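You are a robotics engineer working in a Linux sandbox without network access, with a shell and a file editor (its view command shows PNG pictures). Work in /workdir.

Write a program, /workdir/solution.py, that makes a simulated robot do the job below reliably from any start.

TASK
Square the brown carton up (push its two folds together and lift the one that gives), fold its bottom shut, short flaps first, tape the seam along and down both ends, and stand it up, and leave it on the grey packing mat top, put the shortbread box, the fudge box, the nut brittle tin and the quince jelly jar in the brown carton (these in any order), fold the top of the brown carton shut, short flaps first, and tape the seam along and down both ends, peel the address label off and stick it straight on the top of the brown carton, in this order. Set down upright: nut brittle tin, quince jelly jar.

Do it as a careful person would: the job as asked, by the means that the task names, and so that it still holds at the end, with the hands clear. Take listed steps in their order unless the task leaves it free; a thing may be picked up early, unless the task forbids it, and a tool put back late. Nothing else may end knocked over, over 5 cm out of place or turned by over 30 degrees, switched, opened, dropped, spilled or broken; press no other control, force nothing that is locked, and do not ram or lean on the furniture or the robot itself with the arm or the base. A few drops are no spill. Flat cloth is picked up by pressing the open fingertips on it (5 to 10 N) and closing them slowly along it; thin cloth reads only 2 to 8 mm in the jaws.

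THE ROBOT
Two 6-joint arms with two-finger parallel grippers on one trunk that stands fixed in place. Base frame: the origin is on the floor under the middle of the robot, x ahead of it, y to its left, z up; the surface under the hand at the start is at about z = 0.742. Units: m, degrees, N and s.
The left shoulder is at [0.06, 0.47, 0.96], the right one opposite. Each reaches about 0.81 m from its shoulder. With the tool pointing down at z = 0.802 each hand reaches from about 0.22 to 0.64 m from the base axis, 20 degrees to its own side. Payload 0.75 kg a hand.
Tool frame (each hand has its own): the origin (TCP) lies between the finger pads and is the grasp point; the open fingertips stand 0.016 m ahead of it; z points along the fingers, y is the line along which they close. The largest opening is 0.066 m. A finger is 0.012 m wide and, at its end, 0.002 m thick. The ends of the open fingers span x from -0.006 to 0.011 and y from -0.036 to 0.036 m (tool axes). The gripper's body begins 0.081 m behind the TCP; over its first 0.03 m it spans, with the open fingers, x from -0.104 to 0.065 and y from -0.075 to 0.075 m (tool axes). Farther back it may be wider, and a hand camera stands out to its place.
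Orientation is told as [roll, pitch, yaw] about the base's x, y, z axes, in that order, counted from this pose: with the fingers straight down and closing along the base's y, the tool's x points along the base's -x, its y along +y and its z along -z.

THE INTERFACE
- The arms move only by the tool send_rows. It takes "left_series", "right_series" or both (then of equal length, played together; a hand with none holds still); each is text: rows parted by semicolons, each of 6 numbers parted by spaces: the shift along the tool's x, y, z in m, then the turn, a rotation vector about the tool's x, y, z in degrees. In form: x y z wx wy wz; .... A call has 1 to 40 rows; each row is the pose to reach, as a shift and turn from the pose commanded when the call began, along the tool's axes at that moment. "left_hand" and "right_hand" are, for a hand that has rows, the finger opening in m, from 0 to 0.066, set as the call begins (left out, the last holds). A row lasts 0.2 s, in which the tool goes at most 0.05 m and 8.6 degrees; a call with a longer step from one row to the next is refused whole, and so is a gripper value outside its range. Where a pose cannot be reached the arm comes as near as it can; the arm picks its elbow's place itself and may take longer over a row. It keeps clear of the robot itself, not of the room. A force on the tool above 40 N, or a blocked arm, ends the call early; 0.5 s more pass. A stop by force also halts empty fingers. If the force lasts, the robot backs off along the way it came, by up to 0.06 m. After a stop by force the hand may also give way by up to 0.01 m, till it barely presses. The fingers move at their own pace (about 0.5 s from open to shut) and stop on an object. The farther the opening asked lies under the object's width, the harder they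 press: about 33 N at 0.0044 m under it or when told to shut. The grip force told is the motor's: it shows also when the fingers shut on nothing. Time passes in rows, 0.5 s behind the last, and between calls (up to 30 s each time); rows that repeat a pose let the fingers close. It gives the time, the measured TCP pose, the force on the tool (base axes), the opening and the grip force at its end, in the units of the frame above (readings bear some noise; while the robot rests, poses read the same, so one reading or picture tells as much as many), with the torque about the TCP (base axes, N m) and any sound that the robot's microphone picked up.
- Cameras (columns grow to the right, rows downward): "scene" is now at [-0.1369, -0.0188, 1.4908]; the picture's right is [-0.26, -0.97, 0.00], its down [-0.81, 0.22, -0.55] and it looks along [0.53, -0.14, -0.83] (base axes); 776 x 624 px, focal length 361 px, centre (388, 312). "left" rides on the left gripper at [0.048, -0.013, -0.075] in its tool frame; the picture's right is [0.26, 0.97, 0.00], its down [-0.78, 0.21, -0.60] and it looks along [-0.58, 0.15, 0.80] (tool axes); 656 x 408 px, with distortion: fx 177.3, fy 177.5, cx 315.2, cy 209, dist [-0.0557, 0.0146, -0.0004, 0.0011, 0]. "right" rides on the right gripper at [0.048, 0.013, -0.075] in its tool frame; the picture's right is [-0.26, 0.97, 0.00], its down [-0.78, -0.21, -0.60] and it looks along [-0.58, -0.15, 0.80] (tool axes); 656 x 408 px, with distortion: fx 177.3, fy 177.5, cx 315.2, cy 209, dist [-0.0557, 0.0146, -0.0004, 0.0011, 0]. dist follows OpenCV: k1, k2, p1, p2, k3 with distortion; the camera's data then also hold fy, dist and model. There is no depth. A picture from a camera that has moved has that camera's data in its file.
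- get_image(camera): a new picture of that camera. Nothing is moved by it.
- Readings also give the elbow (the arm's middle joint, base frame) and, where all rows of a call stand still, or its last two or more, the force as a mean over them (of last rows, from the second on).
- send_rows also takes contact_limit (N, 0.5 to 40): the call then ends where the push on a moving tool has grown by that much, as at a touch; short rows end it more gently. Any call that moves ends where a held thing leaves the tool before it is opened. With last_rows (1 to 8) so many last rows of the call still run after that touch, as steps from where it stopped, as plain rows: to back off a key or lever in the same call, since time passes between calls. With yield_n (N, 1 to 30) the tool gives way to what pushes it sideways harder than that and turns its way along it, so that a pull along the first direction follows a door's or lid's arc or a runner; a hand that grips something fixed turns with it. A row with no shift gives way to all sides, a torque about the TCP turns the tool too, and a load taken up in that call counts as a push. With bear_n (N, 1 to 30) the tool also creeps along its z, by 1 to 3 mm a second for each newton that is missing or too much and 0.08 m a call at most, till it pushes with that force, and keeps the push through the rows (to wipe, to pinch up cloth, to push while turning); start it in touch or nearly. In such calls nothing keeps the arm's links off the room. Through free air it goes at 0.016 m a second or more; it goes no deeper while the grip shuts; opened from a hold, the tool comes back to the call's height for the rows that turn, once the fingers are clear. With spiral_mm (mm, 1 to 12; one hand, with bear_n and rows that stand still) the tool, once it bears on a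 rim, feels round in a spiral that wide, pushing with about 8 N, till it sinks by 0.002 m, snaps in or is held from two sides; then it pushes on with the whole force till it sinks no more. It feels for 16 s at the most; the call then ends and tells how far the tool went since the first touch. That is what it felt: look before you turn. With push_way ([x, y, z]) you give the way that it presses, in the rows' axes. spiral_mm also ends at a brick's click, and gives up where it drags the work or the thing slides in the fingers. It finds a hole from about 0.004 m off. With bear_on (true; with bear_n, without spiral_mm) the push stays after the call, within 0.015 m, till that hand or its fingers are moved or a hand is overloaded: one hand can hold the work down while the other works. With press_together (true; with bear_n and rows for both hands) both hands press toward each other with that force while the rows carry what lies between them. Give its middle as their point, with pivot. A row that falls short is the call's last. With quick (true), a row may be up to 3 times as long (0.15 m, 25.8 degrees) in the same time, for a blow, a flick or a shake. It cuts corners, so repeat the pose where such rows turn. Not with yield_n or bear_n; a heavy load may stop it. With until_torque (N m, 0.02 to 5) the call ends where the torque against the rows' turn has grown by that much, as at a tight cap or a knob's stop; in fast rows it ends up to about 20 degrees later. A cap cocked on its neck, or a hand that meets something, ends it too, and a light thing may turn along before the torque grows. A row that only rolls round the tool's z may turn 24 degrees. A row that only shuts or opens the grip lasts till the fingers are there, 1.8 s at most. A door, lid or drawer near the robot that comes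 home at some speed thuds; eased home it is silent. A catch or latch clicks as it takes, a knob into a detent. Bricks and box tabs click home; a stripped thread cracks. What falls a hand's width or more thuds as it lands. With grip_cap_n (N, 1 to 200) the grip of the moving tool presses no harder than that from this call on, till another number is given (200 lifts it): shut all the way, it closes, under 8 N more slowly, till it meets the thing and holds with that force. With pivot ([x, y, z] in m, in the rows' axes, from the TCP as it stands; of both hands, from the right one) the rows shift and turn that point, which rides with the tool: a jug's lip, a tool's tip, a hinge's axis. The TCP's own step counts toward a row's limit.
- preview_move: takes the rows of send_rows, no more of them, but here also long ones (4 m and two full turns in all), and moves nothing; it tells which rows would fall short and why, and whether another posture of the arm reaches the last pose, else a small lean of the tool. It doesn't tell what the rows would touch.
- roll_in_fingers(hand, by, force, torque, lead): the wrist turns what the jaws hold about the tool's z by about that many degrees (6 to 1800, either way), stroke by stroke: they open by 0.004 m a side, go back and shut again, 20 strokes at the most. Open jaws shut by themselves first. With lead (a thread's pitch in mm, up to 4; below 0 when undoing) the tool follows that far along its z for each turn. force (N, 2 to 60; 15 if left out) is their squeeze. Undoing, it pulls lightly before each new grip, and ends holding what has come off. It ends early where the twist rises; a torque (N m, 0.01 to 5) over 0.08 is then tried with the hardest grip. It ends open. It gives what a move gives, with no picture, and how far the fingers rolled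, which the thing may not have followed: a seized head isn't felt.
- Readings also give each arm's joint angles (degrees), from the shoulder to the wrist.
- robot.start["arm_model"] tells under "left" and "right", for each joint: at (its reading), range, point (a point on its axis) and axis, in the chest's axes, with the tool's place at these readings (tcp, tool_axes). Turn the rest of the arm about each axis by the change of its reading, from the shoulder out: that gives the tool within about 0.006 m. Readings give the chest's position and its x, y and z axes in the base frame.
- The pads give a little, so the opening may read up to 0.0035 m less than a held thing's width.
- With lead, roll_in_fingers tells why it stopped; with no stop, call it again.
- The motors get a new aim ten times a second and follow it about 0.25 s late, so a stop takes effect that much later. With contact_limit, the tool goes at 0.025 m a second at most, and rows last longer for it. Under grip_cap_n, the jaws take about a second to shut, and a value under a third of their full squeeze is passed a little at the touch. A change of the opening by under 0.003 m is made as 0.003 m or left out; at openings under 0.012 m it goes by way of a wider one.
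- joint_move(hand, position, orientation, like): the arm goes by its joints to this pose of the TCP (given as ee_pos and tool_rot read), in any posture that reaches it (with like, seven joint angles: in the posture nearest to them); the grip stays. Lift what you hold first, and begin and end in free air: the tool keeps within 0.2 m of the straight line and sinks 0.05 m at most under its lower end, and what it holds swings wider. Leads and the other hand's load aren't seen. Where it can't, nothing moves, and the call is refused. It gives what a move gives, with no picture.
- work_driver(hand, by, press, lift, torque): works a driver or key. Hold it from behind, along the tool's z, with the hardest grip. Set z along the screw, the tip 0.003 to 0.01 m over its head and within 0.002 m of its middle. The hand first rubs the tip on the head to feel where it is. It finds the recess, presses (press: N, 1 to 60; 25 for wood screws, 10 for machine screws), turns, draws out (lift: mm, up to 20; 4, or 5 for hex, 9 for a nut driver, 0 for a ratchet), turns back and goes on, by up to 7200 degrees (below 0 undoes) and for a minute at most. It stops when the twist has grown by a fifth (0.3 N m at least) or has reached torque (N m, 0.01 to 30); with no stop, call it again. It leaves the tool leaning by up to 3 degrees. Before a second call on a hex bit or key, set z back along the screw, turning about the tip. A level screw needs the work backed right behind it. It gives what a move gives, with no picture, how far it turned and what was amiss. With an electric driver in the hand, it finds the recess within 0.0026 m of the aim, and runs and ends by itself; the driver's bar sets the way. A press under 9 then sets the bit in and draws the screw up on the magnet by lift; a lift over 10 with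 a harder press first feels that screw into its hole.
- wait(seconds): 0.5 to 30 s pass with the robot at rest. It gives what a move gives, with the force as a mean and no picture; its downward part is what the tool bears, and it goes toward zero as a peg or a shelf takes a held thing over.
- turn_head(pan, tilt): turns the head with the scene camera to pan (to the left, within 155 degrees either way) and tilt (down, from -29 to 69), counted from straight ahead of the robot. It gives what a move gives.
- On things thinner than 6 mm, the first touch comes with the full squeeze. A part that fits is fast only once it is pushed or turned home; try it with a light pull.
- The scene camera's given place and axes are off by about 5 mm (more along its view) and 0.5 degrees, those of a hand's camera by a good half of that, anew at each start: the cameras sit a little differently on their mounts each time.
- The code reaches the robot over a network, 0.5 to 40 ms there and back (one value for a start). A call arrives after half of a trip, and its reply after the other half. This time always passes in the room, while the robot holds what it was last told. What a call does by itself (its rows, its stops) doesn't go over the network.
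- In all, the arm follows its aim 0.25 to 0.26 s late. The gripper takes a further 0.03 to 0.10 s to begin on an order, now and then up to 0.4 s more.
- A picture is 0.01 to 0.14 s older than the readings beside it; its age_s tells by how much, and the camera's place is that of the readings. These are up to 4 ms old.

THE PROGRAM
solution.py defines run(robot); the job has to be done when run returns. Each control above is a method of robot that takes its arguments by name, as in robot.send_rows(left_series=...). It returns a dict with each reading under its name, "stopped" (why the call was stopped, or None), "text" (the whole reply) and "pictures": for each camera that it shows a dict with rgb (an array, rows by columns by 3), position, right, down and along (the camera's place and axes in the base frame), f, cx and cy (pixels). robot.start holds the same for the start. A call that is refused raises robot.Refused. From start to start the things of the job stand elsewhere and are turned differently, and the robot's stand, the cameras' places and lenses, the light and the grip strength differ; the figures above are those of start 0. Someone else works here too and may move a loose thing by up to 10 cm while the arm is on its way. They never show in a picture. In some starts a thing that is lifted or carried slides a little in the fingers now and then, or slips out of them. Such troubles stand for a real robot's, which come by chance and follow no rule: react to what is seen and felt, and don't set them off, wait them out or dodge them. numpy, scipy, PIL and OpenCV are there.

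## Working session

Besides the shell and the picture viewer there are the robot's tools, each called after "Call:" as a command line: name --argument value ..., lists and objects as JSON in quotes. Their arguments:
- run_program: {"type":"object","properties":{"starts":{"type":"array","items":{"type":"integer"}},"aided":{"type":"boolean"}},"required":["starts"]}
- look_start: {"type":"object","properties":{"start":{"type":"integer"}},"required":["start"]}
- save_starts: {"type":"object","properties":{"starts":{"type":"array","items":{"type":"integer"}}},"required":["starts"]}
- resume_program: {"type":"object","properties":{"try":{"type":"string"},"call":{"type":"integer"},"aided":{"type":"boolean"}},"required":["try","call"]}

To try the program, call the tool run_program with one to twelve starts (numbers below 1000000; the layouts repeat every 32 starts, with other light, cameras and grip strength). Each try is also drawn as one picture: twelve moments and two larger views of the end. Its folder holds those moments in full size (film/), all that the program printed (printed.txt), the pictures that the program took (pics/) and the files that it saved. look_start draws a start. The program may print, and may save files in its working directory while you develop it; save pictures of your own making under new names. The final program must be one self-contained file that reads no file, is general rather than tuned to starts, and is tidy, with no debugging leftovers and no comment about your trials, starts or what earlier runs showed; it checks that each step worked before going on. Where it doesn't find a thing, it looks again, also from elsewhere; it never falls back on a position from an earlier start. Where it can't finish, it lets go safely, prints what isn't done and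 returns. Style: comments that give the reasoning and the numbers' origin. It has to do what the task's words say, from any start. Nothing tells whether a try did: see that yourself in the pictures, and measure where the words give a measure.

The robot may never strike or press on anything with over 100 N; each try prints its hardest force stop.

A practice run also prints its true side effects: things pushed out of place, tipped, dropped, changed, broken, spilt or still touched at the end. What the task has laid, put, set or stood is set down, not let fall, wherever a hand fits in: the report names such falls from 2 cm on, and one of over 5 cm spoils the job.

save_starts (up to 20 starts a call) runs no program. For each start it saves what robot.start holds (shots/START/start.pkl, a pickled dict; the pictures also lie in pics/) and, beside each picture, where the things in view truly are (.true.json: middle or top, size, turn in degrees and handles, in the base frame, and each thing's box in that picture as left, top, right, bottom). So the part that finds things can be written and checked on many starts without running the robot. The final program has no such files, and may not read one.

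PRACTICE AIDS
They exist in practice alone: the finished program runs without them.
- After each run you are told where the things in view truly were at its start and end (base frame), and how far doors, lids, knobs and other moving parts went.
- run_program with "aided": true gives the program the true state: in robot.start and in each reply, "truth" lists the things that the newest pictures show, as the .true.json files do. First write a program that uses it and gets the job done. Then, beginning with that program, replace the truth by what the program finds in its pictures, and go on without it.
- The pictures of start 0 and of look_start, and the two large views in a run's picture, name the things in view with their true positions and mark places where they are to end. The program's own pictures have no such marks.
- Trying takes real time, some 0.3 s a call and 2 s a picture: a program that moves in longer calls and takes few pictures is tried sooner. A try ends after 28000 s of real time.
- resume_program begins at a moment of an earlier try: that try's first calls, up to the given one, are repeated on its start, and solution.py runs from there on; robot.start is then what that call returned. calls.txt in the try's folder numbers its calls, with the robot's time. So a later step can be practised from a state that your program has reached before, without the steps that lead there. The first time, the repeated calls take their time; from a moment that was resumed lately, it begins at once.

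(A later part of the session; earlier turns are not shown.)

```bash
cd /workdir; cat dev/main.py dev/find.py; sed -n 225,375p old/job1.py
```

```text
# ---------------------------------------------------------------- the job
# Each stage starts from what was last seen, so it can simply be run again after a mishap.
# The places and turns that are tried first are those where both wrists have the most room.

def survey(b):
    if b.mat is None:
        calibrate(b)
    b.carton = lying(*b.mat[:2], -90, 2)
    b.expected = see_carton(b, *[b.carton.moved(*b.mat[:2], yaw) for yaw in (-115, -65)])
    see_things(b, *SIZES)
    for name in SIZES:
        whereabouts(b, name)
    b.gun_home = b.things["tape gun"]


def clear_the_mat(b):
    """Goods before or behind the mat would be in the way, and out of reach behind the standing carton."""
    for name in GOODS:
        if whereabouts(b, name).foot[1] < b.mat[1] + 0.2:
            move_aside(b, b.things[name])


def on_its_flaps(b):
    return places(b, on_end(0, 0, -90, 90), 0.46, -0.13, (-95, -105, -115))


def open_up(b):
    def plan_standing_up(trial):
        return plan_carry(supposing(trial, opened(trial.carton)), on_end(0.45, min(-0.16, trial.carton.centre[1]), -110, 90), [2], ["right"])

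    for _ in range(4):
        if b.carton.skew > 80:
            return
        place = best_place(b, [b.carton] + places(b, b.carton, 0.48, -0.13, (-110, -102, -118, -94)), plan_opening, plan_standing_up)
        if place.is_near(b.carton, 0.015, 5):
            open_flat(b)
        else:
            drag_flat(b, place)
    if b.carton.skew < 80:
        raise Stuck("the carton does not stay square")


def stand_on_flaps(b):
    if not b.carton.upright:
        place = best_place(b, [place.but(skew=b.carton.skew) for place in on_its_flaps(b)], plan_short_folds, lambda trial: plan_carry(b, trial.carton, [2]))
        carry(b, place, plan_carry(b, place, [2]))
    if not b.carton.upright:
        raise Stuck("the carton does not stand")


def short_flaps(b):
    if b.carton.flaps[[1, 3]].min() < 50:
        slide(b, best_place(b, [b.carton] + places(b, b.carton, 0.46, -0.1, (-90, -100, -80)), plan_short_folds))
        fold_short_flaps(b)
    if b.carton.flaps[[1, 3]].min() < 50:
        raise Stuck("a short flap still stands open")


def long_flaps_and_tape(b):
    ready_gun(b)
    if b.carton.flaps[[0, 2]].min() < 75:
        yaws = (-30, -38, -22) if b.packed else (-20, -28, -12)
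        slide(b, best_place(b, [b.carton] + places(b, b.carton, 0.45, -0.11, yaws), plan_long_folds, lambda trial: plan_taping(supposing(trial, trial.carton.folded(90, 0, 1, 2, 3)))), (0, 2))
        helping = fold_long_flaps(b)
    else:
        helping = hold_shut(b, plan_hold(b))
    shut = b.carton.folded(90, 0, 1, 2, 3)
    b.carton = shut
    if see_carton(b, shut.folded(45, 0, 2)).flaps[[0, 2]].min() < 75:
        raise Stuck("a long flap is not held down")
    b.carton = b.carton.folded(90, 0, 1, 2, 3)
    tape_seam(b, helping); snap(b, 'taped', 'scene'); peer(b)
    if b.carton.flaps[[0, 2]].min() < 75:
        raise Stuck("the tape does not hold the flaps")


def turn_over(b):
    if b.carton.upright and b.carton.flaps[0] > 45:
        steer(b, best_place(b, [b.carton] + places(b, b.carton, 0.45, -0.11, (-12, -5, -20)), plan_tumble, lambda trial: plan_steering(b, trial.carton)))
        tumble(b)
    if not b.carton.upright:
        if b.carton.flaps[0] > 45:
            b.carton = b.expected = b.carton.from_other_end()
        flaps = [i for i in range(4) if b.carton.wall(i)[2][2] > -0.5]
        standing = b.carton.but(R=turn(90 * np.cross(b.carton.R[:, 2], EZ)) @ b.carton.R).grounded()
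        place = best_place(b, places(b, standing, 0.45, -0.13, (-20, -30, -10)), lambda trial: plan_carry(b, trial.carton, flaps),
                           lambda trial: plan_spreading(trial, (1, 3)))
        carry(b, place, plan_carry(b, place, flaps))
    if not b.carton.upright or b.carton.flaps[0] > 45:
        raise Stuck("the carton does not stand on its bottom")


def spread_flaps(b):
    for flaps in ((1, 3), (0, 2)):
        if b.carton.flaps[list(flaps)].max() > -30:
            slide(b, best_place(b, [b.carton] + places(b, b.carton, 0.45, -0.13, (-20, -30, -10)), lambda trial: plan_spreading(trial, flaps)))
            spread(b, flaps)


def pack(b):
    if not b.packed:
        slide(b, b.carton.moved(b.mat[0] - 0.01, np.clip(-0.25, b.mat[1] - 0.095, b.mat[1] + 0.095), -15))
    see_things(b, *[name for name in GOODS if name not in b.packed])
    for _ in range(4 * len(GOODS)):
        if len(b.packed) == len(GOODS):
            snap(b, 'packed', 'scene')
            return
        pack_one(b)
    raise Stuck("the goods do not get into the carton")


def on_mat(b, carton):
    return (np.abs((np.array([carton.corner(i) for i in range(4)]) - (*b.mat[:2], 0)) @ rz(b.mat[2]))[:, :2] < MAT_HALF - BOARD).all()


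def label(b):
    options = [b.carton] + places(b, b.carton, b.mat[0], -0.13, (-25, -15, -35))
    steer(b, best_place(b, [place for place in options if on_mat(b, place)], plan_labelling, lambda trial: plan_steering(b, trial.carton)))
    plans = plan_labelling(b)
    peel_label(b, plans["peel"])
    stick_label(b, plans); snap(b, 'labelled', 'scene')


def tidy_up(b):
    see_things(b, "tape gun")
    gun = whereabouts(b, "tape gun")
    if np.linalg.norm(gun.foot - b.gun_home.foot) > 0.015 or abs(wrap(gun.yaw - b.gun_home.yaw)) > 10:
        shift_gun(b, b.gun_home)
    park(b, *HANDS)


STAGES = (("find everything", survey), ("make room", clear_the_mat), ("square the carton up", open_up),
          ("stand it bottom up", stand_on_flaps),
          ("fold the bottom's short flaps", short_flaps), ("shut and tape the bottom", long_flaps_and_tape),
          ("stand it on its bottom", turn_over), ("open its top", spread_flaps), ("pack the goods", pack),
          ("fold the top's short flaps", short_flaps), ("shut and tape the top", long_flaps_and_tape),
          ("stick the label on", label), ("put the tape gun back", tidy_up))


def recover(b):
    withdraw(b)
    if b.carton:
        b.expected = see_carton(b, b.expected or b.carton)
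        see_things(b, *[name for name in SIZES if name not in b.packed])


def work_at(b, what, stage):
    """Up to four goes at a stage, each after a fresh look at everything; whether one of them worked."""
    for go in range(4):
        try:
            if go:
                recover(b)
            stage(b)
            return True
        except (Stuck, b.robot.Refused) as trouble:
            print("Could not %s: %s." % (what, trouble)); log('STUCK', b.robot.n, what, str(trouble)[:150]); snap(b, 'stuck', 'scene')
    return False


def run(robot):
    b = Body(robot)
    for done, (what, stage) in enumerate(STAGES):
        if not work_at(b, what, stage):
            print("Not done: %s." % ", ".join(what for what, _ in STAGES[done:]))
            try:
                withdraw(b)
            except (Stuck, robot.Refused) as trouble:
                print("The arms stay where they are: %s." % trouble)
            return
    print("The carton is packed, taped and labelled.")


# ---------------------------------------------------------------- finding things

# A block's twelve edges: the two axes whose faces meet there, the signs of these faces, the edge's own axis.
BLOCK_EDGES = np.array([(a, b, sa, sb, 3 - a - b) for a, b in ((0, 1), (0, 2), (1, 2)) for sa in (1, -1) for sb in (1, -1)])


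def seen_edges(blocks, eye, ridges=False):
    """Points on the blocks' unhidden outlines, and the piece of edge that each stands for."""
    middles, axes, halves = blocks
    local = np.einsum("bi,bij->bj", eye - middles, axes)
    a, b, sa, sb, c = BLOCK_EDGES.T
    first, second = local[:, a] * sa > halves[:, a], local[:, b] * sb > halves[:, b]
    block, edge = np.nonzero((first | second if ridges else first ^ second) & (halves[:, c] > BOARD))
    arms = (axes * halves[:, None]).transpose(0, 2, 1)
    run = arms[block, c[edge]]
    points = middles[block] + arms[block, a[edge]] * sa[edge, None] + arms[block, b[edge]] * sb[edge, None]
    points = (points[:, None] + np.linspace(-0.9, 0.9, 10)[:, None] * run[:, None]).reshape(-1, 3)
    rays = (points - eye) @ axes
    near, far = ((sign * np.sign(rays) * (halves[:, None] - 0.0002) - local[:, None]) / (rays + 1e-12) for sign in (-1, 1))
    seen = ~(near.max(axis=2) < np.minimum(far.min(axis=2), 1)).any(axis=0)
    return points[seen], np.repeat(run / 5, 10, axis=0)[seen]


class Edges:
    """Where the picture's colour steps, and in which direction: as a doubled angle, so that either sign counts."""

    def __init__(self, view):
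        self.view = view
        r, g, b = np.moveaxis(np.log(blur(view.rgb, 0.6) + 20), 2, 0)
        # Card and wood differ more in hue than in brightness, and hue is grainier.
        dy, dx = np.gradient(np.array([g, blur(2.5 * (r - g), 0.7), blur(1.5 * (b - g), 0.7)]), axis=(1, 2))
        size = np.sqrt((dx ** 2 + dy ** 2).sum(axis=0))
        field = np.dstack([(dx ** 2 - dy ** 2).sum(axis=0), (2 * dx * dy).sum(axis=0)]) / ((size + 1e-6) * (size + 0.1))[..., None]
        # Taking off the local mean leaves nothing of the wood's grain.
        self.fine, self.coarse = ((blur(field, sigma) - blur(field, 5)) * view.free[..., None] for sigma in (0.5, 1.8))

    def along(self, points, pieces, coarse=False):
        """The length (pixels) of these pieces of edge, weighted by how clearly each shows."""
        pixels = self.view.project(points)
        u, v = np.moveaxis(self.view.project(points + pieces) - pixels, -1, 0)
        field = sample(self.coarse if coarse else self.fine, pixels)
        return ((field[..., 0] * (v * v - u * u) - 2 * field[..., 1] * u * v) / (np.hypot(u, v) + 1e-6)).sum(axis=-1)

    def length(self, points, pieces):
        """The length (pixels) of as much of these pieces as is in view."""
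        pixels = self.view.project(points)
        return np.linalg.norm(self.view.project(points + pieces) - pixels, axis=1) @ sample(self.view.free, pixels).clip(0.3)


def card_evidence(view, mat):
    """1 where something warm covers the mat, -1 on all that is grey or cool, 0 on what may be wood."""
    on_mat = np.zeros(view.free.shape, np.uint8)
    cv2.fillConvexPoly(on_mat, cv2.convexHull(np.int32(view.project(mat_edges(*mat)[0]).round())), 1)
    on_mat = cv2.erode(on_mat, np.ones((3, 3), np.uint8)) > 0
    warm = warmth(view, 0.7)
    evidence = ((warm - np.percentile(warm[on_mat & (view.free > 0)], 6) - 0.35) / 0.15).clip(-1, 1)
    return np.where(on_mat, evidence, np.minimum(evidence, 0))


def find_carton(view, mat, guesses, reach=0.1, turns=range(-30, 31, 6), skews=(0, -14, 14)):
    """From guesses at how the carton stands and is folded: the best fit, and the share of its edges that show."""
    edges, eye = Edges(view), view.pose[0]
    stencil = Stencil(view, card_evidence(view, mat), guesses[0].centre, 0.4)

    def score(carton, guess, coarse=True):
        # A flap seen edge on shows little of its angle, so it costs a little to stray from the guess.
        blocks = carton.boards()
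        return (edges.along(*seen_edges(blocks, eye), coarse) * (2.2 if coarse else 1) + 0.06 * stencil.cover(vertices(*blocks))
                - 0.3 * np.abs(carton.flaps - guess.flaps).sum())

    def varied(carton, by):
        return carton.but(centre=carton.centre + (*by[:2], 0), R=rz(by[2]) @ carton.R, skew=abs(carton.skew + by[3]),
                          flaps=carton.flaps + (*by[4:], 0, 0, 0, 0)).grounded()

    def refined(carton, guess, steps, finest, coarse=True):
        return varied(carton, climb(lambda by: score(varied(carton, by), guess, coarse), np.zeros(8), steps, finest)[1])

    grid = np.arange(-reach, reach + 0.001, 0.007)
    shifts = np.array([(x, y, 0) for x in grid for y in grid if math.hypot(x, y) <= reach])
    fits = []
    for guess in guesses:
        peaks = []
        # Until an end is shut, the walls may lean otherwise than guessed.
        loose = guess.flaps[[0, 4]].max() < 60
        for turned, skewed in product(turns, [by for by in skews if by == 0 or loose and 15 < guess.skew + by < 110]):
            points, pieces = seen_edges(varied(guess, vec(0, 0, turned, skewed, 0, 0, 0, 0)).boards(), eye)
            scores = edges.along(points[::2] + shifts[:, None], pieces[::2], True)
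            for _ in range(3):
                best = shifts[scores.argmax()]
                peaks.append(varied(guess, vec(*best[:2], turned, skewed, 0, 0, 0, 0)))
                scores[np.linalg.norm(shifts - best, axis=1) < 0.02] = -np.inf
        for carton in [guess] + sorted(peaks, key=lambda peak: -score(peak, guess))[:3]:
            carton = refined(carton, guess, (0.004, 0.004, 2, 4, 0, 0, 0, 0), 0.5)
            for i in range(4 * guess.upright):
                carton = max((carton.folded(carton.flaps[i] + by, i) for by in range(-48, 49, 6)), key=lambda option: score(option, guess))
            fits.append((refined(carton, guess, (0.004, 0.004, 2, 4, *[5 * guess.upright] * 4), 0.5), guess))
    carton, guess = max(fits, key=lambda fit: score(*fit) - 150 * np.linalg.norm(fit[0].centre - fit[1].centre))
    carton = refined(carton, guess, (0.002, 0.002, 1, 2, *[3 * guess.upright] * 4), 0.2, False)
    outlines = seen_edges(carton.boards(), eye)
    return carton, edges.along(*outlines) / edges.length(*outlines)


def circle(pose, radius, count=36):
    """Points round a circle in a frame's x-y plane, and the piece of edge that each stands for."""
    ring = np.array([flat(angle) for angle in np.arange(count) * 360 / count])
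    return pose[0] + radius * ring @ pose[1].T, 2 * math.pi * radius / count * np.cross(EZ, ring) @ pose[1].T


def tints(view, mat):
    """Redness, blueness, brightness and what parts brown (above 0) from yellow.

    They are logarithms, counted from the mat's grey so as to be free of the light and the camera.
    """
    logs = np.log(blur(view.rgb, 0.8) + 8)
    spots = vec(*mat[:2], MAT) + np.array([(x, y, 0) for x in np.linspace(-0.145, 0.145, 30) for y in np.linspace(-0.205, 0.205, 40)])
    pixels = view.project(spots)
    found = sample(logs, pixels)[sample(view.free, pixels) > 0.99]
    warm = found[:, 0] - found[:, 2]
    r, g, b = np.moveaxis(logs - np.median(found[warm < np.percentile(warm, 6) + 0.15], axis=0), 2, 0)
    return r - g, b - g, g, r - g + 0.4 * (b - g)
        first = carton.flaps[i]

        def fold_a_short_flap(last, turned, roll):
            def at(angle, out=0.0, push=False):
                R = aim(heading(-carton.wall(i)[2]) + turned, np.interp(angle, (-55, 0, 40, 120), (72, 55, 55, last)), roll)
                return on_flap(carton, i, angle, R, fingertip(), out, push)
            away = backed(at(first, 0.012), 0.04)
            return ([raised(away, 0.06), away, at(first, 0.012)] + [at(angle, push=True) for angle in np.linspace(first, over, 11)]
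                    + [at(min(over, 90) - 15, 0.005), raised(backed(at(min(over, 90) - 15), 0.05), 0.03)])
        option, q = choose(hand, fold_a_short_flap, product((30, 40), (0, 12, -12), (180, 0)), obstacles, 8)
        plan[hand] = fold_a_short_flap(*option)
        obstacles = obstacles + [other_hand(*[pose[:2] for pose in plan[hand][-4:]])]
        b.jump(hand, *plan[hand][0], like=q)
    route = [dict(zip(HANDS, poses)) for poses in zip(plan["left"], plan["right"])]
    b.move_both(route[1:3], {hand: 0.04 for hand in HANDS}); show(b, 'beside')
    for w in route[3:-2]:
        b.move_both([w], step=0.008); show(b, 'fold')
    snap(b, 'over')
    b.wait(hold); show(b, 'held')
    b.move_both(route[-2:], step=0.02); show(b, 'free')
    return carton.folded(0.57 * over, 1, 3)


def plan_long_fold(carton, hand, obstacles):
    i = side_of(carton, (0, 2), hand)
    first = carton.flaps[i]

    def fold_a_long_flap(turned, tilt, roll):
        def at(angle, out=0.0, push=False):
            R = aim(heading(-carton.wall(i)[2]) + turned, np.interp(angle, (-55, 0), (tilt + 17, tilt)), roll)
            return on_flap(carton, i, angle, R, fingertip(), out, push)
        away = backed(at(first, 0.012), 0.04)
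        return ([raised(away, 0.06), away, at(first, 0.012)] + [at(angle, push=True) for angle in np.linspace(first, 90, 9)]
                + [at(60, 0.005), raised(backed(at(60), 0.05), 0.03)])
    option, q = choose(hand, fold_a_long_flap, product((0, 20, -20, 40, -40), (55, 45), (180, 0)), [carton.folded(90, 0, 1, 2, 3), *obstacles], 15)
    return fold_a_long_flap(*option), q


def fold_long_flaps(b, carton, hold=3, obstacles=()):
    """Both hands fold a long flap each, face to face so that the carton stays put. They spring half back."""
    plan = {}
    for hand in HANDS:
        plan[hand], q = plan_long_fold(carton, hand, obstacles)
        obstacles = [*obstacles, other_hand(*[pose[:2] for pose in plan[hand][-3:]])]
        b.jump(hand, *plan[hand][0], like=q)
    route = [dict(zip(HANDS, poses)) for poses in zip(plan["left"], plan["right"])]
    b.move_both(route[1:3], {hand: 0.0 for hand in HANDS}); show(b, 'beside')
    b.move_both(route[3:-2], step=0.008)
    b.wait(hold); show(b, 'held')
    b.move_both(route[-2:], step=0.02); show(b, 'free')
    return carton.folded(55, 0, 2)


def fold_over_short_flaps(b, carton, obstacles):
    """Short flaps that stand above level jam the long ones, so the open right hand holds both down between its fingers' flanks."""
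    left, q_left = plan_long_fold(carton, "left", obstacles)
    inward = -carton.wall(side_of(carton, (0, 2), "right"))[2]

    def hold_both_short_flaps(tilt, roll):
        low = put(carton.centre - 0.03 * inward + (HINGE[1] - 0.024) * EZ, aim(heading(inward), tilt, roll), fingertip())
        return [raised(low, 0.14), raised(low, 0.06), low]

    option, q = choose("right", hold_both_short_flaps, product((18, 10, 0), (0, 180)), [carton, other_hand(*[pose[:2] for pose in left[6:10]])])
    wedge = hold_both_short_flaps(*option)
    b.jump("left", *left[0], like=q_left)
    b.jump("right", *wedge[0], like=q)
    b.move_both([{"left": left[1], "right": wedge[1]}, {"left": left[2]}], {"left": 0.0, "right": 0.066})
    b.settle("right"); show(b, 'above')
    b.move("right", wedge[2], step=0.006); show(b, 'wedge')
    b.move("left", *left[3:10], step=0.008); show(b, 'left')
    b.move("right", wedge[0], jaws=0.04); show(b, 'out')
    b.move("left", *left[10:12], step=0.008); show(b, 'left')
    right, q = plan_long_fold(carton, "right", [*obstacles, other_hand(left[11][:2])])
    b.jump("right", *right[0], like=q)
    b.move("right", *right[1:3], jaws=0.0)
    b.move("right", *right[3:12], step=0.008); show(b, 'right')
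    b.move("left", *left[-2:], step=0.02)
    hold_shut(b, carton, [other_hand(right[-3][:2])])
    b.move("right", *right[-2:], step=0.02); show(b, 'free')
    return carton.folded(90, 0, 1, 2, 3)


def lid(carton):
    """The middle of the shut end's outside, and the way along its seam toward the robot."""
    return carton.centre + (HINGE[0] + BOARD / 2) * EZ, carton.R[:, 0] * -np.sign(carton.R[0, 0])


def hold_shut(b, carton, obstacles):
    """The left hand presses both long flaps down near the robot's end, a finger either side of the seam."""
    top, seam = lid(carton)

    def hold_both_flaps(turned, tilt, roll):
        R = aim(heading(seam) + 180 - turned, tilt, roll)
        return [pushing(put(top + 0.06 * seam + z * EZ, R, fingertip()), -force * EZ)
                for z, force in ((0.09, 0), (0.05, 0), (0.02, 6), (0, 17))]

    option, q = choose("left", hold_both_flaps, product((35, 45), (50, 42, 35), (180, 0)), [carton.folded(90, 0, 1, 2, 3), *obstacles], 8)
    route = hold_both_flaps(*option)
    b.jump("left", *route[0][:2], like=q)
    b.move("left", route[1], jaws=0.066)
    b.settle("left"); show(b, 'above')
    b.move("left", *route[2:], step=0.008); show(b, 'holding')


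def crease(b, hand, carton, i, hold=3):
    """Squeeze a half-folded short flap against the inside of its wall, so that it springs back to level."""
    hinge, along, out = carton.flap(i)[0], *carton.wall(i)[1:]

    def crease_a_flap(lean, side):
        R = tool(along * side * sin(lean) - EZ * cos(lean), out, along * side)
        point = hinge - 0.008 * out + along * side * (0.015 + 0.001 * lean)
        return [put(point + height * EZ, R, fingertip()) for height in (0.1, 0.045, 0.02, 0, -0.015, -0.03, -0.03)]

    option, q = choose(hand, crease_a_flap, product((10, 20, 28), (1, -1)), [carton.folded(150, 1, 3)], 8)
    route = crease_a_flap(*option)
    b.jump(hand, *route[0], like=q)
    b.move(hand, route[1], jaws=0.06); show(b, 'above')
    b.follow([{hand: pose} for pose in route[2:]], 0.02, step=0.008)
    for w in (0.04, 0.03, 0.02, 0.012, 0.0):
        b.grip(hand, w); show(b, 'w'); log(b.now[hand + '_finger_force'])
    b.wait(hold)
    b.relax(hand)
    b.grip(hand, 0.05); show(b, 'open')
    b.move(hand, route[0]); show(b, 'free')
```

```bash
cd /workdir; ls runs | tail -20; cat lg; cat dev/dbg.py | sed -n 1,150p; cat dev/dbgrun.py; cat dev/x1.py; cat mk
```

```text
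067_start7
067_start8
068_start0
068_start1
068_start10
068_start14
068_start2
068_start3
069_start0
069_start1
069_start10
069_start15
069_start3
069_start5
070_start0
070_start1
070_start10
070_start14
070_start3
071_start0
#!/bin/bash
# ./lg start [from-pattern] [lines] [cols]: the newest run's log of a start
cd /workdir; r=$(ls -d runs/*_start$1 | tail -1); echo "== $r"; sed -n "/${2:-.}/,\$p" $r/log.txt | head -${3:-60} | sed -E 's/([^0-9])0\./\1./g; s/\[ +/[/g; s/ +\]/]/g; s/ +/ /g' | cut -c1-${4:-190}


import time, pickle, os, glob, json, traceback
np.set_printoptions(precision=4, suppress=True, linewidth=200)
_log = open('log.txt', 'w', buffering=1)
def log(*a): print(*[(np.round(x, 4) if isinstance(x, (np.ndarray, float)) else x) for x in a], file=_log)
def why(hand, poses, obstacles, q):
    poses = [p[:2] for p in poses]
    poses = poses[:1] + [pose for a, b in zip(poses, poses[1:]) for pose in between(a, b, steps_between(a, b, 0.05, 12))]; L = []
    for k, pose in enumerate(poses):
        n = solve_joints(hand, *pose, q)
        m = np.minimum(n - JOINT_LOW, JOINT_HIGH - n); L += [(m.min(), 'q%d' % (m.argmin() + 1), k), (35 - np.abs(n - q).max(), 'step', k), (abs(n[4]) - 4 if n[4] * q[4] > 0 else -2.5, 'singular', k)]; q = n
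        for j, o in enumerate((table, *obstacles)):
            d = o(outline(*pose)); L += [(1000 * d.min(), 'obst%d pt%s' % (j, GRIPPER[d.argmin()].round(2)), k), (1000 * (o((pose[0] - pose[1][:, 2] * 0.2)[None])[0] - 0.06), 'wrist obst%d' % j, k)]
    L += [(1000 * finger_room(poses, 0.06, [o]), 'finger ' + o.name, 0) for o in obstacles if isinstance(o, Thing)]
    v = min(L); return '<- %s at %d/%d' % (v[1], v[2], len(poses))
QUIET = {'transfer'}; TRUTH = {'n': 0}; FAKE = bool(os.environ.get('FAKE')); PLANNING = [0]; OFFSET = [0]; SPY = []; T0 = time.time()
def call_no(): return OFFSET[0] + SPY[0].n
def ints(v): return '[' + ' '.join('%.0f' % (x + 1e-3) for x in np.ravel(v)) + ']'
def brief(c): return 'c%s yaw%.0f zt%.0f sk%.0f f%s' % (ints(1000 * c.centre), c.yaw, math.degrees(math.acos(np.clip(c.R[2, 2], -1, 1))), c.skew, ints(c.flaps))
def off(b): return np.r_[b.mat[:2] - true_mat()[:2], 0]
def keep(kind, b, view, *data):
    os.makedirs('views', exist_ok=True)
    pickle.dump(dict(kind=kind, png=cv2.imencode('.png', np.uint8(view.rgb[:, :, ::-1]))[1], free=np.packbits(view.free > 0), pose=view.pose, focal=view.focal, middle=view.middle,
                     mat=b.mat, off=off(b), data=freeze(data), truth={k: v for k, v in TRUTH.items() if k == 'n' or v['n'] == TRUTH['n']}, carton=freeze(b.carton)),
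                open('views/%04d_%s.pkl' % (call_no(), kind), 'wb'))
def true_thing(k):
    x = TRUTH.get({'tape gun': 'red tape gun'}.get(k, k))
    if k == 'label feeder': x = TRUTH.get('address label'); return x and Feeder(k, *(vec(*x['centre']) + .026 * flat(x['yaw'] + 90))[:2], x['yaw'] + 90)
    if k == 'tape gun': return x and Gun(k, *(vec(*x['centre']) + rz(x['yaw']) @ vec(.0375, .009, 0))[:2], x['yaw'])
    return x and Thing(k, *x['centre'][:2], x['yaw'])
def terr(b, t):
    x = true_thing(t.name); return 'err%s' % ints(np.r_[1000 * (t.foot - x.foot - off(b))[:2], 0 if len(t.yaws()) == 1 else wrap(t.yaw - x.yaw, 180)]) if x else ''
def note(*a):
    k = a[0]
    if k == 'choose':
        if a[2] not in QUIET and not PLANNING[0]: log(a[1][0], a[2], 'room %.0f' % a[3][0], a[3][1] and [x for x in a[3][1] if not isinstance(x, Thing)], None if a[3][2] is None else ints(a[3][2]), why(a[1], a[4](*a[3][1]), a[5], a[3][2]) if a[3][2] is not None and a[3][0] < 3 else '')
    elif k == 'calibration': log('mat', a[2], 'scene', a[3], 'kept', len(a[5]), 'of', len(a[1][3]), *['\n%s %s' % (h, a[4][h].round(3)) for h in HANDS])
    elif k == 'glide': print(a[1][2], end=' ', file=_log)
    elif k == 'jump':
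        if a[2] > 1 or a[4] < 0.01: log('jump', a[1], a[2], '%.3f %.3f' % a[3:])
    elif k in ('shot', 'adjust'): pass
    elif k == 'place': log('PLACE', 'room %.0f' % a[4][0], a[4][1] and 'nr %d %s' % (a[3].index(a[4][1]), brief(a[4][1])))
    elif k == 'carton':
        b, view, guesses, c, shown = a[1:]; t = true_box() if len(TRUTH) > 1 else None; e = ''
        if t: t = like(t, c); e = 'err%s f%s' % (ints(np.r_[1000 * (c.centre - t.centre - off(b)), turn_between(t.R, c.R) @ t.R[2], c.skew - t.skew]), ints((c.flaps - t.flaps)[:4]))
        log('#%d SEE' % call_no(), brief(c), 'shown %.2f' % shown, e); keep(k, b, view, guesses, c, shown, t)
    elif k in ('thing', 'recheck'):
        b, view, t, score = a[1:]; log('#%d' % call_no(), k, t.name, ints(np.r_[1000 * t.foot[:2], t.yaw]), 'score %.2f' % score, terr(b, t)); keep(k + '_' + t.name[:3], b, view, t, score)
    elif k == 'hold':
        b, view, hold, match = a[1:]; HOLD[:] = hold, match, true_hold(b, hold); keep(k, b, view, *HOLD)
    elif k == 'station':
        b, c, hold, st = a[1:]; top, seam = c.lid(); o = []
        for h in HOLD[0], HOLD[2]:
            if h:
                g = placed(b.pose('right'), relative(h, (np.zeros(3), np.eye(3)))); r = g[0] + g[1] @ ROLLER - top
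                o += [ints([1000 * r @ seam, 1000 * r @ np.cross(seam, EZ), 1000 * r[2], math.degrees(math.atan2(-g[1][2, 0], -g[1][:, 0] @ seam)), math.degrees(g[1][2, 2])])]
        log('#%d st' % call_no(), ints(vec(*st) * (1000, 1000, 1, 1, 1)), *o, 'm%.2f' % HOLD[1], 'F' + ints(b.force('right')), ' '.join(HEARD)); HEARD.clear()
    else: log(*a)
HOLD = [None, 0, None]; HEARD = []
def true_hold(b, hold):
    g = TRUTH.get('red tape gun')
    if not g or g['n'] != TRUTH['n']: return None
    prior = placed(b.pose('right'), relative(hold, (np.zeros(3), np.eye(3)))); c, h = vec(*g['centre']) + off(b), vec(*g['handles'][0]) + off(b)
    def res(w):
        R = turn(w) @ prior[1]
        return np.r_[1000 * (R @ vec(0.0938, 0.0169, 0) - (c - h)), wrap(heading(R[:, 0]) - g['yaw']) * math.hypot(*R[:2, 0]), math.degrees(math.acos(np.clip(R[2, 2], -1, 1))) - g['tilt'], 0.05 * w]
    R = turn(least_squares(res, np.zeros(3)).x) @ prior[1]
    return relative((c + R @ vec(0.0375, 0.009, 0), R), b.pose('right'))
class Spy:
    def __init__(s, r): s.r = r; s.start = r.start; s.Refused = r.Refused; s.n = 0; s.note(r.start); SPY.append(s)
    def note(s, rep):
        t = rep.get('truth') or []
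        if isinstance(t, dict): t = t['things']
        for x in t: TRUTH[x['name']] = dict(x, n=s.n)
        TRUTH['n'] = s.n
    def __getattr__(s, name):
        def f(**k):
            rep = getattr(s.r, name)(**k); s.n += 1; s.note(rep)
            if rep.get('stopped'): log('STOP', call_no(), rep['stopped'][:110])
            for l in rep['text'].split('\n'):
                if l.startswith('heard: ') and ('rip' in l or 'snap' in l): HEARD.append(l[7:])
                elif l and l != 'taken' and 'joints allow' not in l and 'stops so far' not in l and not l.startswith(('stopped in', 'time_s', 'left_', 'right_', 'chest', 'head pan')): log('TEXT', call_no(), l[:160])
            return rep
        return f
def snap(b, name, *cams):
    for cam in () if FAKE or b.mat is None else cams: keep(name + '_' + cam, b, look(b, cam))
    if HEARD: log('heard', *HEARD); HEARD.clear()
SIDES = ('front', 'right', 'back', 'left'); LAST = [None]
def true_box(T=None):
    """carton frame: x A->B, y front->back, z toward the BOTTOM end"""
    T = T or TRUTH; n = T['n']; pts = []; skew = LAST[0].skew if LAST[0] else 2.0; flaps = LAST[0].flaps.copy() if LAST[0] else np.zeros(8)
    fresh = {k: x for k, x in T.items() if k != 'n' and x['n'] == n}
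    for i, s in enumerate(SIDES):
        x = fresh.get('brown carton %s wall' % s)
        if x: skew = 180 - x['now'] if s == 'back' else x['now']
    m = Carton((0, 0, 0), np.eye(3), skew)
    for i, s in enumerate(SIDES):
        x = fresh.get('brown carton %s wall' % s if i else 'brown carton')
        if x: pts.append((m.wall(i)[0] + 0.002 * m.wall(i)[2], x['centre']))
        for j, e in ((i, 'bottom'), (i + 4, 'top')):
            x = fresh.get('brown carton %s %s flap' % (s, e))
            if x:
                flaps[j] = x['now']; h, d, _ = m.flap(j, x['now']); pts += [(h, x['pivot']), (h + d * 0.0375, x['centre']), (h + m.wall(i)[1] * (0.1 if j > 3 else -0.1), vec(*x['pivot']) + 0.1 * vec(*x['axis']))]
    if len(pts) < 3: return LAST[0]
    a, c = (np.array(v, float) for v in zip(*pts)); R = Rotation.align_vectors(c - c.mean(0), a - a.mean(0))[0].as_matrix()
    LAST[0] = Carton(c.mean(0) - R @ a.mean(0), R, skew, flaps); return LAST[0]
def flipped(c):
    return Carton(c.centre, c.R @ rx(180), 180 - c.skew, c.flaps[[6, 5, 4, 7, 2, 1, 0, 3]])
def half_turned(c):
    return Carton(c.centre, c.R @ rz(180), c.skew, c.flaps[[2, 3, 0, 1, 6, 7, 4, 5]])
def like(c, prior):
    return max((c, flipped(c), half_turned(c), half_turned(flipped(c))), key=lambda k: np.trace(k.R.T @ prior.R))
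def show(b, tag='', thing=None):
    if FAKE: return
    o = []; c = true_box() if len(TRUTH) > 1 else None
    if c and not thing: o.append(brief(like(c, b.carton)))
    x = TRUTH.get(getattr(thing, 'name', thing))
    if x and x['n'] == TRUTH['n']: o.append('%s y%.0f t%s' % (ints(1000 * vec(*x['centre'])), x['yaw'], x.get('tilt')))
    log('#%d' % call_no(), tag, *o, '|', *['%s e%s F%s w%.0f' % (h[0], ints(b.lag(h) * 1000), ints(b.force(h)), 1000 * b.opening(h)) for h in HANDS if np.linalg.norm(b.goal(h)[0] - PARK[h][0]) > 0.02])
def start_no():
    return int(os.environ.get('FAKE') or os.getcwd().split('start')[-1].split('_')[0])
_static = {}
def static():
    if not _static: _static.update({t['name']: t for f in sorted(glob.glob('/workdir/shots/%d/pics/*.true.json' % (start_no() % 32))) for t in json.load(open(f))['things']})
    return _static
def true_mat(): return vec(*static()['grey packing mat top']['top'])
def freeze(v):
    if isinstance(v, (Carton, Thing, Arm)): return ('@', type(v).__name__, dict(vars(v)))
    if isinstance(v, dict): return {k: freeze(x) for k, x in v.items()}
    if isinstance(v, (list, tuple)): return type(v)(freeze(x) for x in v)
    return v
def thaw(v):
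    if isinstance(v, tuple) and len(v) == 3 and isinstance(v[0], str) and v[0] == '@': o = object.__new__(globals()[v[1]]); vars(o).update(v[2]); return o
    if isinstance(v, dict): return {k: thaw(x) for k, x in v.items()}
    if isinstance(v, (list, tuple)): return type(v)(thaw(x) for x in v)
    return v
def peer(b):
    """dev: look at the far wall with a hand"""
    if FAKE: return
    top, t = b.carton.lid(); point = top - 0.114 * t - 0.03 * EZ
    for hand in ('right', 'left'):
        def look_at_it(side, rise, far, az, tilt, roll):
            R = aim(heading(point - SHOULDER[hand]) + az, tilt, roll)
            return [put(point + far * (flat(heading(-t) + side) * cos(rise) + EZ * sin(rise)), R, CAMERA_AT[hand])]
        def sees(o):
            p, R = look_at_it(*o)[0]; d = unit(R.T @ (point - p) - CAMERA_AT[hand]); return d @ CAMERA_ALONG[hand] > cos(35) and d[0] < -0.6 and p[2] > 0.86
        try: plan = b.choose(hand, look_at_it, filter(sees, product((0, 25, -25, 50, -50), (45, 55), (0.19, 0.23), (0, 45, -45, 90, -90), (10, 30, 50), range(-150, 180, 30))), [b.carton], enough=8, least=3)
        except Stuck: continue
        b.begin(hand, plan); b.grip(hand, 0.066); snap(b, 'far', hand); park(b, hand); return


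_best_place = best_place
def best_place(b, options, *planners):
    def quiet(planner):
        def f(trial):
            PLANNING[0] += 1
            try: return planner(trial)
            finally: PLANNING[0] -= 1
        return f
    t = time.time(); r = _best_place(b, options, *[quiet(p) for p in planners])
    if time.time() - t > 10: log('slow planning %.0f' % (time.time() - t))
    return r
if FAKE:
    def calibrate(b): b.mat = vec(*true_mat()[:2], 0); park(b, *HANDS)
    def see_carton(b, *others):
        if not b.gun_home:
            i = static()['brown carton inside']; b.carton = lying(*(vec(*i['top']) + rz(i['yaw']) @ vec(0.075, 0.045, 0))[:2], i['yaw'], 2); log(brief(b.carton))
        return b.carton
    def see_things(b, *names):
        for k in names:
            if k not in b.things: b.things[k] = true_thing(k)
    def recheck(b, hand, thing): return thing
    def see_hold(b, hold): return hold
def mark(b, k):
    b.wait(0.5); log('=== MARK', k, STAGES[k][0] if k < len(STAGES) else 'end', 'call', call_no(), 't %.0f' % b.now['time_s'], 'real %.0f' % (time.time() - T0))
    pickle.dump(dict(t=b.now['time_s'], p=b.now['left_ee_pos'] + b.now['right_ee_pos'], n=call_no(), k=k, last=freeze(LAST[0]), body=freeze({n: v for n, v in vars(b).items() if n not in ('robot', 'now')})), open('mark_%d.pkl' % k, 'wb'))
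def run(robot):
    b = Body(Spy(robot)); first = 0
    if b.now['time_s'] > 0.5 or os.environ.get('MARK'):
        def cost(f):
            m = pickle.load(open(f, 'rb'))
            return abs(m['t'] - b.now['time_s']) / 3 + 200 * np.abs(vec(*m['p']) - vec(*b.now['left_ee_pos'], *b.now['right_ee_pos'])).max() if 'body' in m else 1e9
        f = os.environ.get('MARK') or min(sorted(glob.glob('/workdir/runs/*_start%d/mark_*.pkl' % start_no()))[::-1], key=cost); m = pickle.load(open(f, 'rb'))
        vars(b).update(thaw(m['body'])); OFFSET[0] = m['n']; LAST[0] = thaw(m['last']); first = m['k']; log('resumed', f, cost(f))
        if FAKE:
            for h in HANDS: robot.cmd[h] = b.arm[h].command; robot.q[h] = b.arm[h].q
            b.wait(1)
    for k in range(first, min(UNTIL, len(STAGES))):
        try:
            if not work_at(b, *STAGES[k]): log('GAVE UP'); return
        except Exception: log('CRASH', traceback.format_exc()); raise
        mark(b, k + 1)
def fold_long_flaps(b):
    plans = plan_long_folds(b)
    left, right, wedge = plans["left"].route, plans["right"].route, plans.get("wedge")
    take_positions(b, {"left": plans["left"], "right": wedge or plans["right"]}, b.carton.folded(45, 0, 2).folded(85, 1, 3))
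    b.move("left", *left[1:3], jaws=0.0)
    b.move("right", wedge.route[1], jaws=0.066)
    b.settle("right")
    b.move("right", wedge.route[2], step=0.006); show(b, 'wedge'); log('CALL', call_no())
    for k in range(3, 8):
        b.move("left", left[k], step=0.008); show(b, 'left %d' % k)
        if k in (5, 7):
            for cam in ('left', 'right', 'scene'): cv2.imwrite('x%d_%s.png' % (k, cam), b.picture(cam)['rgb'][:, :, ::-1])
    raise SystemExit
#!/bin/bash
# ./mk [last stage] [extra dev files]: dev build
cd /workdir/dev; u=${1:-99}; shift; (cat base.py carton.py see.py find.py thing.py dbg.py steps.py pack.py main.py; echo "UNTIL = $u"; cat dbgrun.py; for x in "$@"; do cat $x.py; done) > ../solution.py; python3 -m py_compile ../solution.py
```

```bash
cd /workdir; grep -n "MARK\|wedge\|left \|right \|STUCK" runs/070_start0/log.txt | cut -c1-330 | sed -n '/MARK 5/,$p' | head -30
```

```text
55:=== MARK 5 shut and tape the bottom call 126 t 188 real 311
71:#153 wedge c[455 -107 868] yaw-27 zt0 sk87 f[-2 96 -1 91 -2 0 0 0] | l e[-1 -2 -1] F[-6 4 0] w0 r e[2 3 12] F[2 0 19] w59
72:#154 left c[453 -110 868] yaw-27 zt0 sk88 f[2 100 14 93 1 0 0 0] | l e[37 31 -7] F[6 9 5] w0 r e[0 -0 8] F[-5 -6 17] w59
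73:#156 left c[350 -308 868] yaw-29 zt0 sk88 f[1 69 1 69 1 0 1 0] | l e[-2 4 -18] F[2 -2 2] w0 r e[-0 0 4] F[-0 -0 -2] w40
74:STOP 158 stopped in row 4 (right hand): the force on the tool passed its limit at 47 N (the readings are from after the
75:STUCK 158 shut and tape the bottom stopped in row 4 (right hand): the force on the tool passed its limit at 47 N (the readings are from after the stop); the commanded pose is now the me
76:jump left 1 0.005 0.010
91:STUCK 186 shut and tape the bottom the tape gun is not to be seen
114:#211 wedge c[456 -105 868] yaw-27 zt1 sk87 f[-2 97 1 91 -14 0 1 0] | l e[-0 -1 -1] F[-5 4 0] w0 r e[4 1 11] F[2 1 15] w59
115:#212 left c[456 -107 868] yaw-27 zt1 sk87 f[-2 98 16 92 -12 0 1 0] | l e[35 28 1] F[2 10 7] w0 r e[3 -1 10] F[-1 -3 17] w59
116:#214 left c[421 -162 868] yaw-26 zt0 sk89 f[0 70 3 70 -12 0 0 0] | l e[-4 1 -13] F[0 0 2] w0 r e[1 -0 1] F[0 1 -4] w40
117:#217 right c[433 -142 868] yaw-27 zt0 sk90 f[8 70 3 70 -12 0 3 0] | l e[8 14 -21] F[-1 6 2] w0 r e[5 0 12] F[-3 -5 10] w0
118:#218 right c[421 -156 868] yaw-26 zt0 sk90 f[8 70 3 70 -12 0 2 0] | l e[-8 2 -23] F[-2 5 1] w0 r e[1 0 0] F[-3 -4 3] w0
119:#219 right c[429 -142 865] yaw-26 zt1 sk90 f[8 70 3 70 -12 0 13 0] | l e[5 13 -24] F[2 3 2] w0 r e[5 4 30] F[-4 -7 34] w0
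120:STOP 223 stopped in row 2 (right hand): the force on the tool passed its limit at 45 N (the readings are from after the
121:STUCK 223 shut and tape the bottom stopped in row 2 (right hand): the force on the tool passed its limit at 45 N (the readings are from after the stop); the commanded pose is now the me
134:#239 left c[409 -189 869] yaw-29 zt1 sk90 f[0 69 2 70 -8 0 1 0] | l e[-2 -0 -7] F[-6 7 0] w0 r e[-0 -2 -4] F[-1 -0 2] w12
135:#240 left c[408 -192 868] yaw-30 zt0 sk90 f[0 69 2 70 -8 0 1 0] | l e[-2 2 -13] F[-0 -0 2] w0 r e[-1 -2 -4] F[-0 -0 2] w12
136:#243 right c[417 -176 866] yaw-30 zt1 sk90 f[8 69 2 70 -8 0 8 0] | l e[8 13 -25] F[2 0 2] w0 r e[11 1 31] F[-6 -5 33] w0
137:#244 right c[417 -176 866] yaw-30 zt1 sk90 f[8 69 2 70 -8 0 8 0] | l e[8 13 -25] F[1 1 2] w0 r e[11 1 33] F[-6 -6 34] w0
138:#245 right c[417 -176 866] yaw-30 zt1 sk90 f[8 70 2 70 -8 0 8 0] | l e[7 13 -26] F[2 -1 1] w0 r e[12 1 34] F[-6 -7 35] w0
139:STOP 247 stopped in row 6 (right hand): the force on the tool passed its limit at 40 N (the readings are from after the
140:STUCK 247 shut and tape the bottom stopped in row 6 (right hand): the force on the tool passed its limit at 40 N (the readings are from after the stop); the commanded pose is now the me
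```

```bash
cd /workdir; ./lg 0 'resumed' 30 220; for s in 10 14; do ./lg $s 'MARK 5' 40 200 | grep -E "wedge|left|right|STUCK" | head -12; done; grep -E "wedge|left |right |out " runs/060_start4/log.txt | cut -c1-260 | head
```

```text
== runs/071_start0
resumed /workdir/runs/070_start0/mark_5.pkl .06
#129 recheck tape gun [460 -453 5] score .29 err[-5 -0 0]
#133 grip c[458 -128 868] yaw-94 zt0 sk88 f[-1 70 -1 121 -1 0 0 0] | r e[-1 -0 -1] F[2 -1 6] w22
PLACE room 5 nr 2 c[450 -110 867] yaw-28 zt0 sk88 f[-3 71 4 75 0 0 0 0]
r carry_the_carton room 22 [0, 0, 1, 0] [48 23 56 -2 100 143] 
#139 SEE c[462 -130 867] yaw-95 zt0 sk88 f[-1 71 4 75 0 0 0 0] shown .32 err[4 -0 -1 -1 1] f[-1 1 6 5]
#140 astride c[459 -129 868] yaw-94 zt0 sk88 f[-1 70 -1 70 2 0 0 0] | r e[-0 1 -1] F[0 0 2] w50
#141 grip c[461 -129 868] yaw-94 zt0 sk88 f[-2 70 -1 70 1 0 0 0] | r e[-0 1 -2] F[0 0 4] w3
#142 over c[454 -106 883] yaw-27 zt5 sk87 f[-3 70 -1 70 1 0 0 0] | r e[-0 -0 -1] F[-5 -4 -2] w2
#143 down c[453 -109 869] yaw-27 zt0 sk87 f[-3 70 -1 70 1 0 0 0] | r e[0 -0 -0] F[-6 -2 -2] w2
#147 SEE c[454 -111 867] yaw-28 zt0 sk86 f[-1 68 -1 35 0 0 0 0] shown .25 err[2 1 -1 0 -1] f[-0 -1 0 -35]
l fold_a_long_flap room 26 [40, 55, 180] [36 28 65 -135 -50 -60] 
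r fold_a_long_flap room 21 [0, 55, 180] [20 -16 123 -124 -42 -76] 
l hold_both_flaps room 13 [35, 50, 0] [57 27 72 9 31 -11] 
r hold_both_short_flaps room 5 [22, 180] [37 13 78 10 69 153] 
#150 SEE c[454 -113 867] yaw-27 zt0 sk88 f[0 68 -2 26 0 0 0 0] shown .25 err[2 -1 -1 0 0] f[1 -1 -0 -43]
#153 wedge c[457 -105 867] yaw-27 zt0 sk87 f[-5 83 -2 81 -6 0 0 0] | l e[0 -1 -1] F[-5 4 0] w0 r e[6 8 28] F[-3 -1 25] w60
CALL 153
#154 left 3 c[458 -105 867] yaw-27 zt0 sk87 f[-5 84 -1 81 -6 0 0 0] | l e[4 3 -1] F[-5 5 -1] w0 r e[6 8 27] F[-3 -0 24] w60
#155 left 4 c[458 -105 867] yaw-27 zt0 sk87 f[-5 84 2 81 -6 0 0 0] | l e[11 8 -0] F[-5 9 0] w0 r e[6 8 27] F[-4 -2 25] w59
#156 left 5 c[457 -106 867] yaw-27 zt0 sk88 f[-6 84 6 82 -5 0 0 0] | l e[15 12 0] F[-4 11 1] w0 r e[6 7 27] F[-5 -3 24] w59
#160 left 6 c[456 -108 868] yaw-27 zt0 sk88 f[-7 91 11 88 -3 0 0 0] | l e[19 14 1] F[-4 9 -0] w0 r e[4 5 19] F[-2 -3 9] w58
#161 left 7 c[456 -110 868] yaw-27 zt0 sk87 f[-7 92 15 89 -2 0 0 0] | l e[22 18 1] F[-2 11 3] w0 r e[4 3 17] F[-3 -4 23] w58
#153 wedge c[456 -170 868] yaw-29 zt0 sk87 f[-2 98 -1 90 -2 -1 0 0] | l e[1 -3 -1] F[-1 2 1] w0 r e[1 3 12] F[1 0 17] w60
#154 left c[455 -173 868] yaw-29 zt0 sk88 f[0 101 22 92 1 -1 0 0] | l e[34 24 4] F[-1 12 6] w0 r e[0 -0 9] F[-3 -4 14] w60
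#156 left c[361 -327 868] yaw-21 zt0 sk90 f[1 71 7 69 1 -1 1 0] | l e[-4 2 -15] F[-0 0 2] w0 r e[-2 -3 4] F[1 -0 -3] w40
jump right 2 .030 .042
#160 right c[381 -275 868] yaw-19 zt0 sk89 f[1 70 6 69 1 -1 1 0] | l e[-17 -3 -26] F[-7 7 1] w0 r e[1 2 0] F[-4 -3 1] w0
#161 right c[391 -251 868] yaw-19 zt0 sk90 f[7 70 2 69 1 -1 6 0] | l e[-18 -4 -26] F[-3 4 -0] w0 r e[1 5 12] F[-8 -3 16] w0
STOP 162 stopped in row 6 (right hand): the force on the tool passed its limit at 44 N (the readings are from after the
STUCK 162 shut and tape the bottom stopped in row 6 (right hand): the force on the tool passed its limit at 44 N (the readings are from after the stop); the commanded pose is now the me
jump left 1 .002 .007
#16 wedge c[ 0.445 -0.105  0.794] yaw153 zt180 sk89 f90,90,90,90,-56,73,-54,73 | l e[ 0 -1  1] F[-4  2  2] w0 r e[ 0  0 -1] F[0 0 4] w66
#17 wedge c[ 0.445 -0.105  0.794] yaw153 zt180 sk89 f90,90,90,90,-56,77,-54,79 | l e[ 0 -1  1] F[-3  2  3] w0 r e[0 0 2] F[-2 -2  8] w63
#18 wedge c[ 0.445 -0.105  0.794] yaw153 zt180 sk89 f90,90,90,90,-56,84,-54,86 | l e[ 1 -1  1] F[-3  3  4] w0 r e[0 0 3] F[-1 -2  8] w60
#19 wedge c[ 0.445 -0.105  0.794] yaw153 zt180 sk89 f90,90,90,90,-56,95,-54,96 | l e[ 1 -1  1] F[-4  3  1] w0 r e[ 0  0 -1] F[1 2 2] w60
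#20 wedge c[ 0.445 -0.105  0.794] yaw153 zt180 sk89 f90,90,90,90,-56,103,-54,105 | l e[ 1 -1  1] F[-3  3  2] w0 r e[ 0 -1 -2] F[2 2 0] w63
#21 left c[ 0.445 -0.105  0.794] yaw153 zt180 sk89 f90,90,90,90,-56,103,-48,105 | l e[2 1 1] F[ 2  0 -4] w0 r e[ 0 -1 -2] F[2 1 1] w63
#22 left c[ 0.445 -0.105  0.794] yaw153 zt180 sk89 f90,90,90,90,-56,104,-30,105 | l e[-1 -2  1] F[ 2  1 -4] w0 r e[ 0 -1 -3] F[1 1 0] w63
#23 left c[ 0.445 -0.105  0.794] yaw153 zt180 sk89 f90,90,90,90,-56,104,-9,105 | l e[-5 -6  2] F[ 2  1 -6] w0 r e[ 0 -1 -3] F[0 0 1] w63
#24 left c[ 0.445 -0.106  0.794] yaw153 zt180 sk89 f90,90,90,90,-56,104,12,106 | l e[-11 -10   3] F[-1  3 -1] w0 r e[-1 -1 -3] F[1 0 0] w64
#25 left c[ 0.444 -0.106  0.794] yaw153 zt180 sk89 f90,90,90,90,-56,104,27,106 | l e[-12 -10   0] F[-3  7  2] w0 r e[-1 -1 -4] F[0 0 0] w64
```

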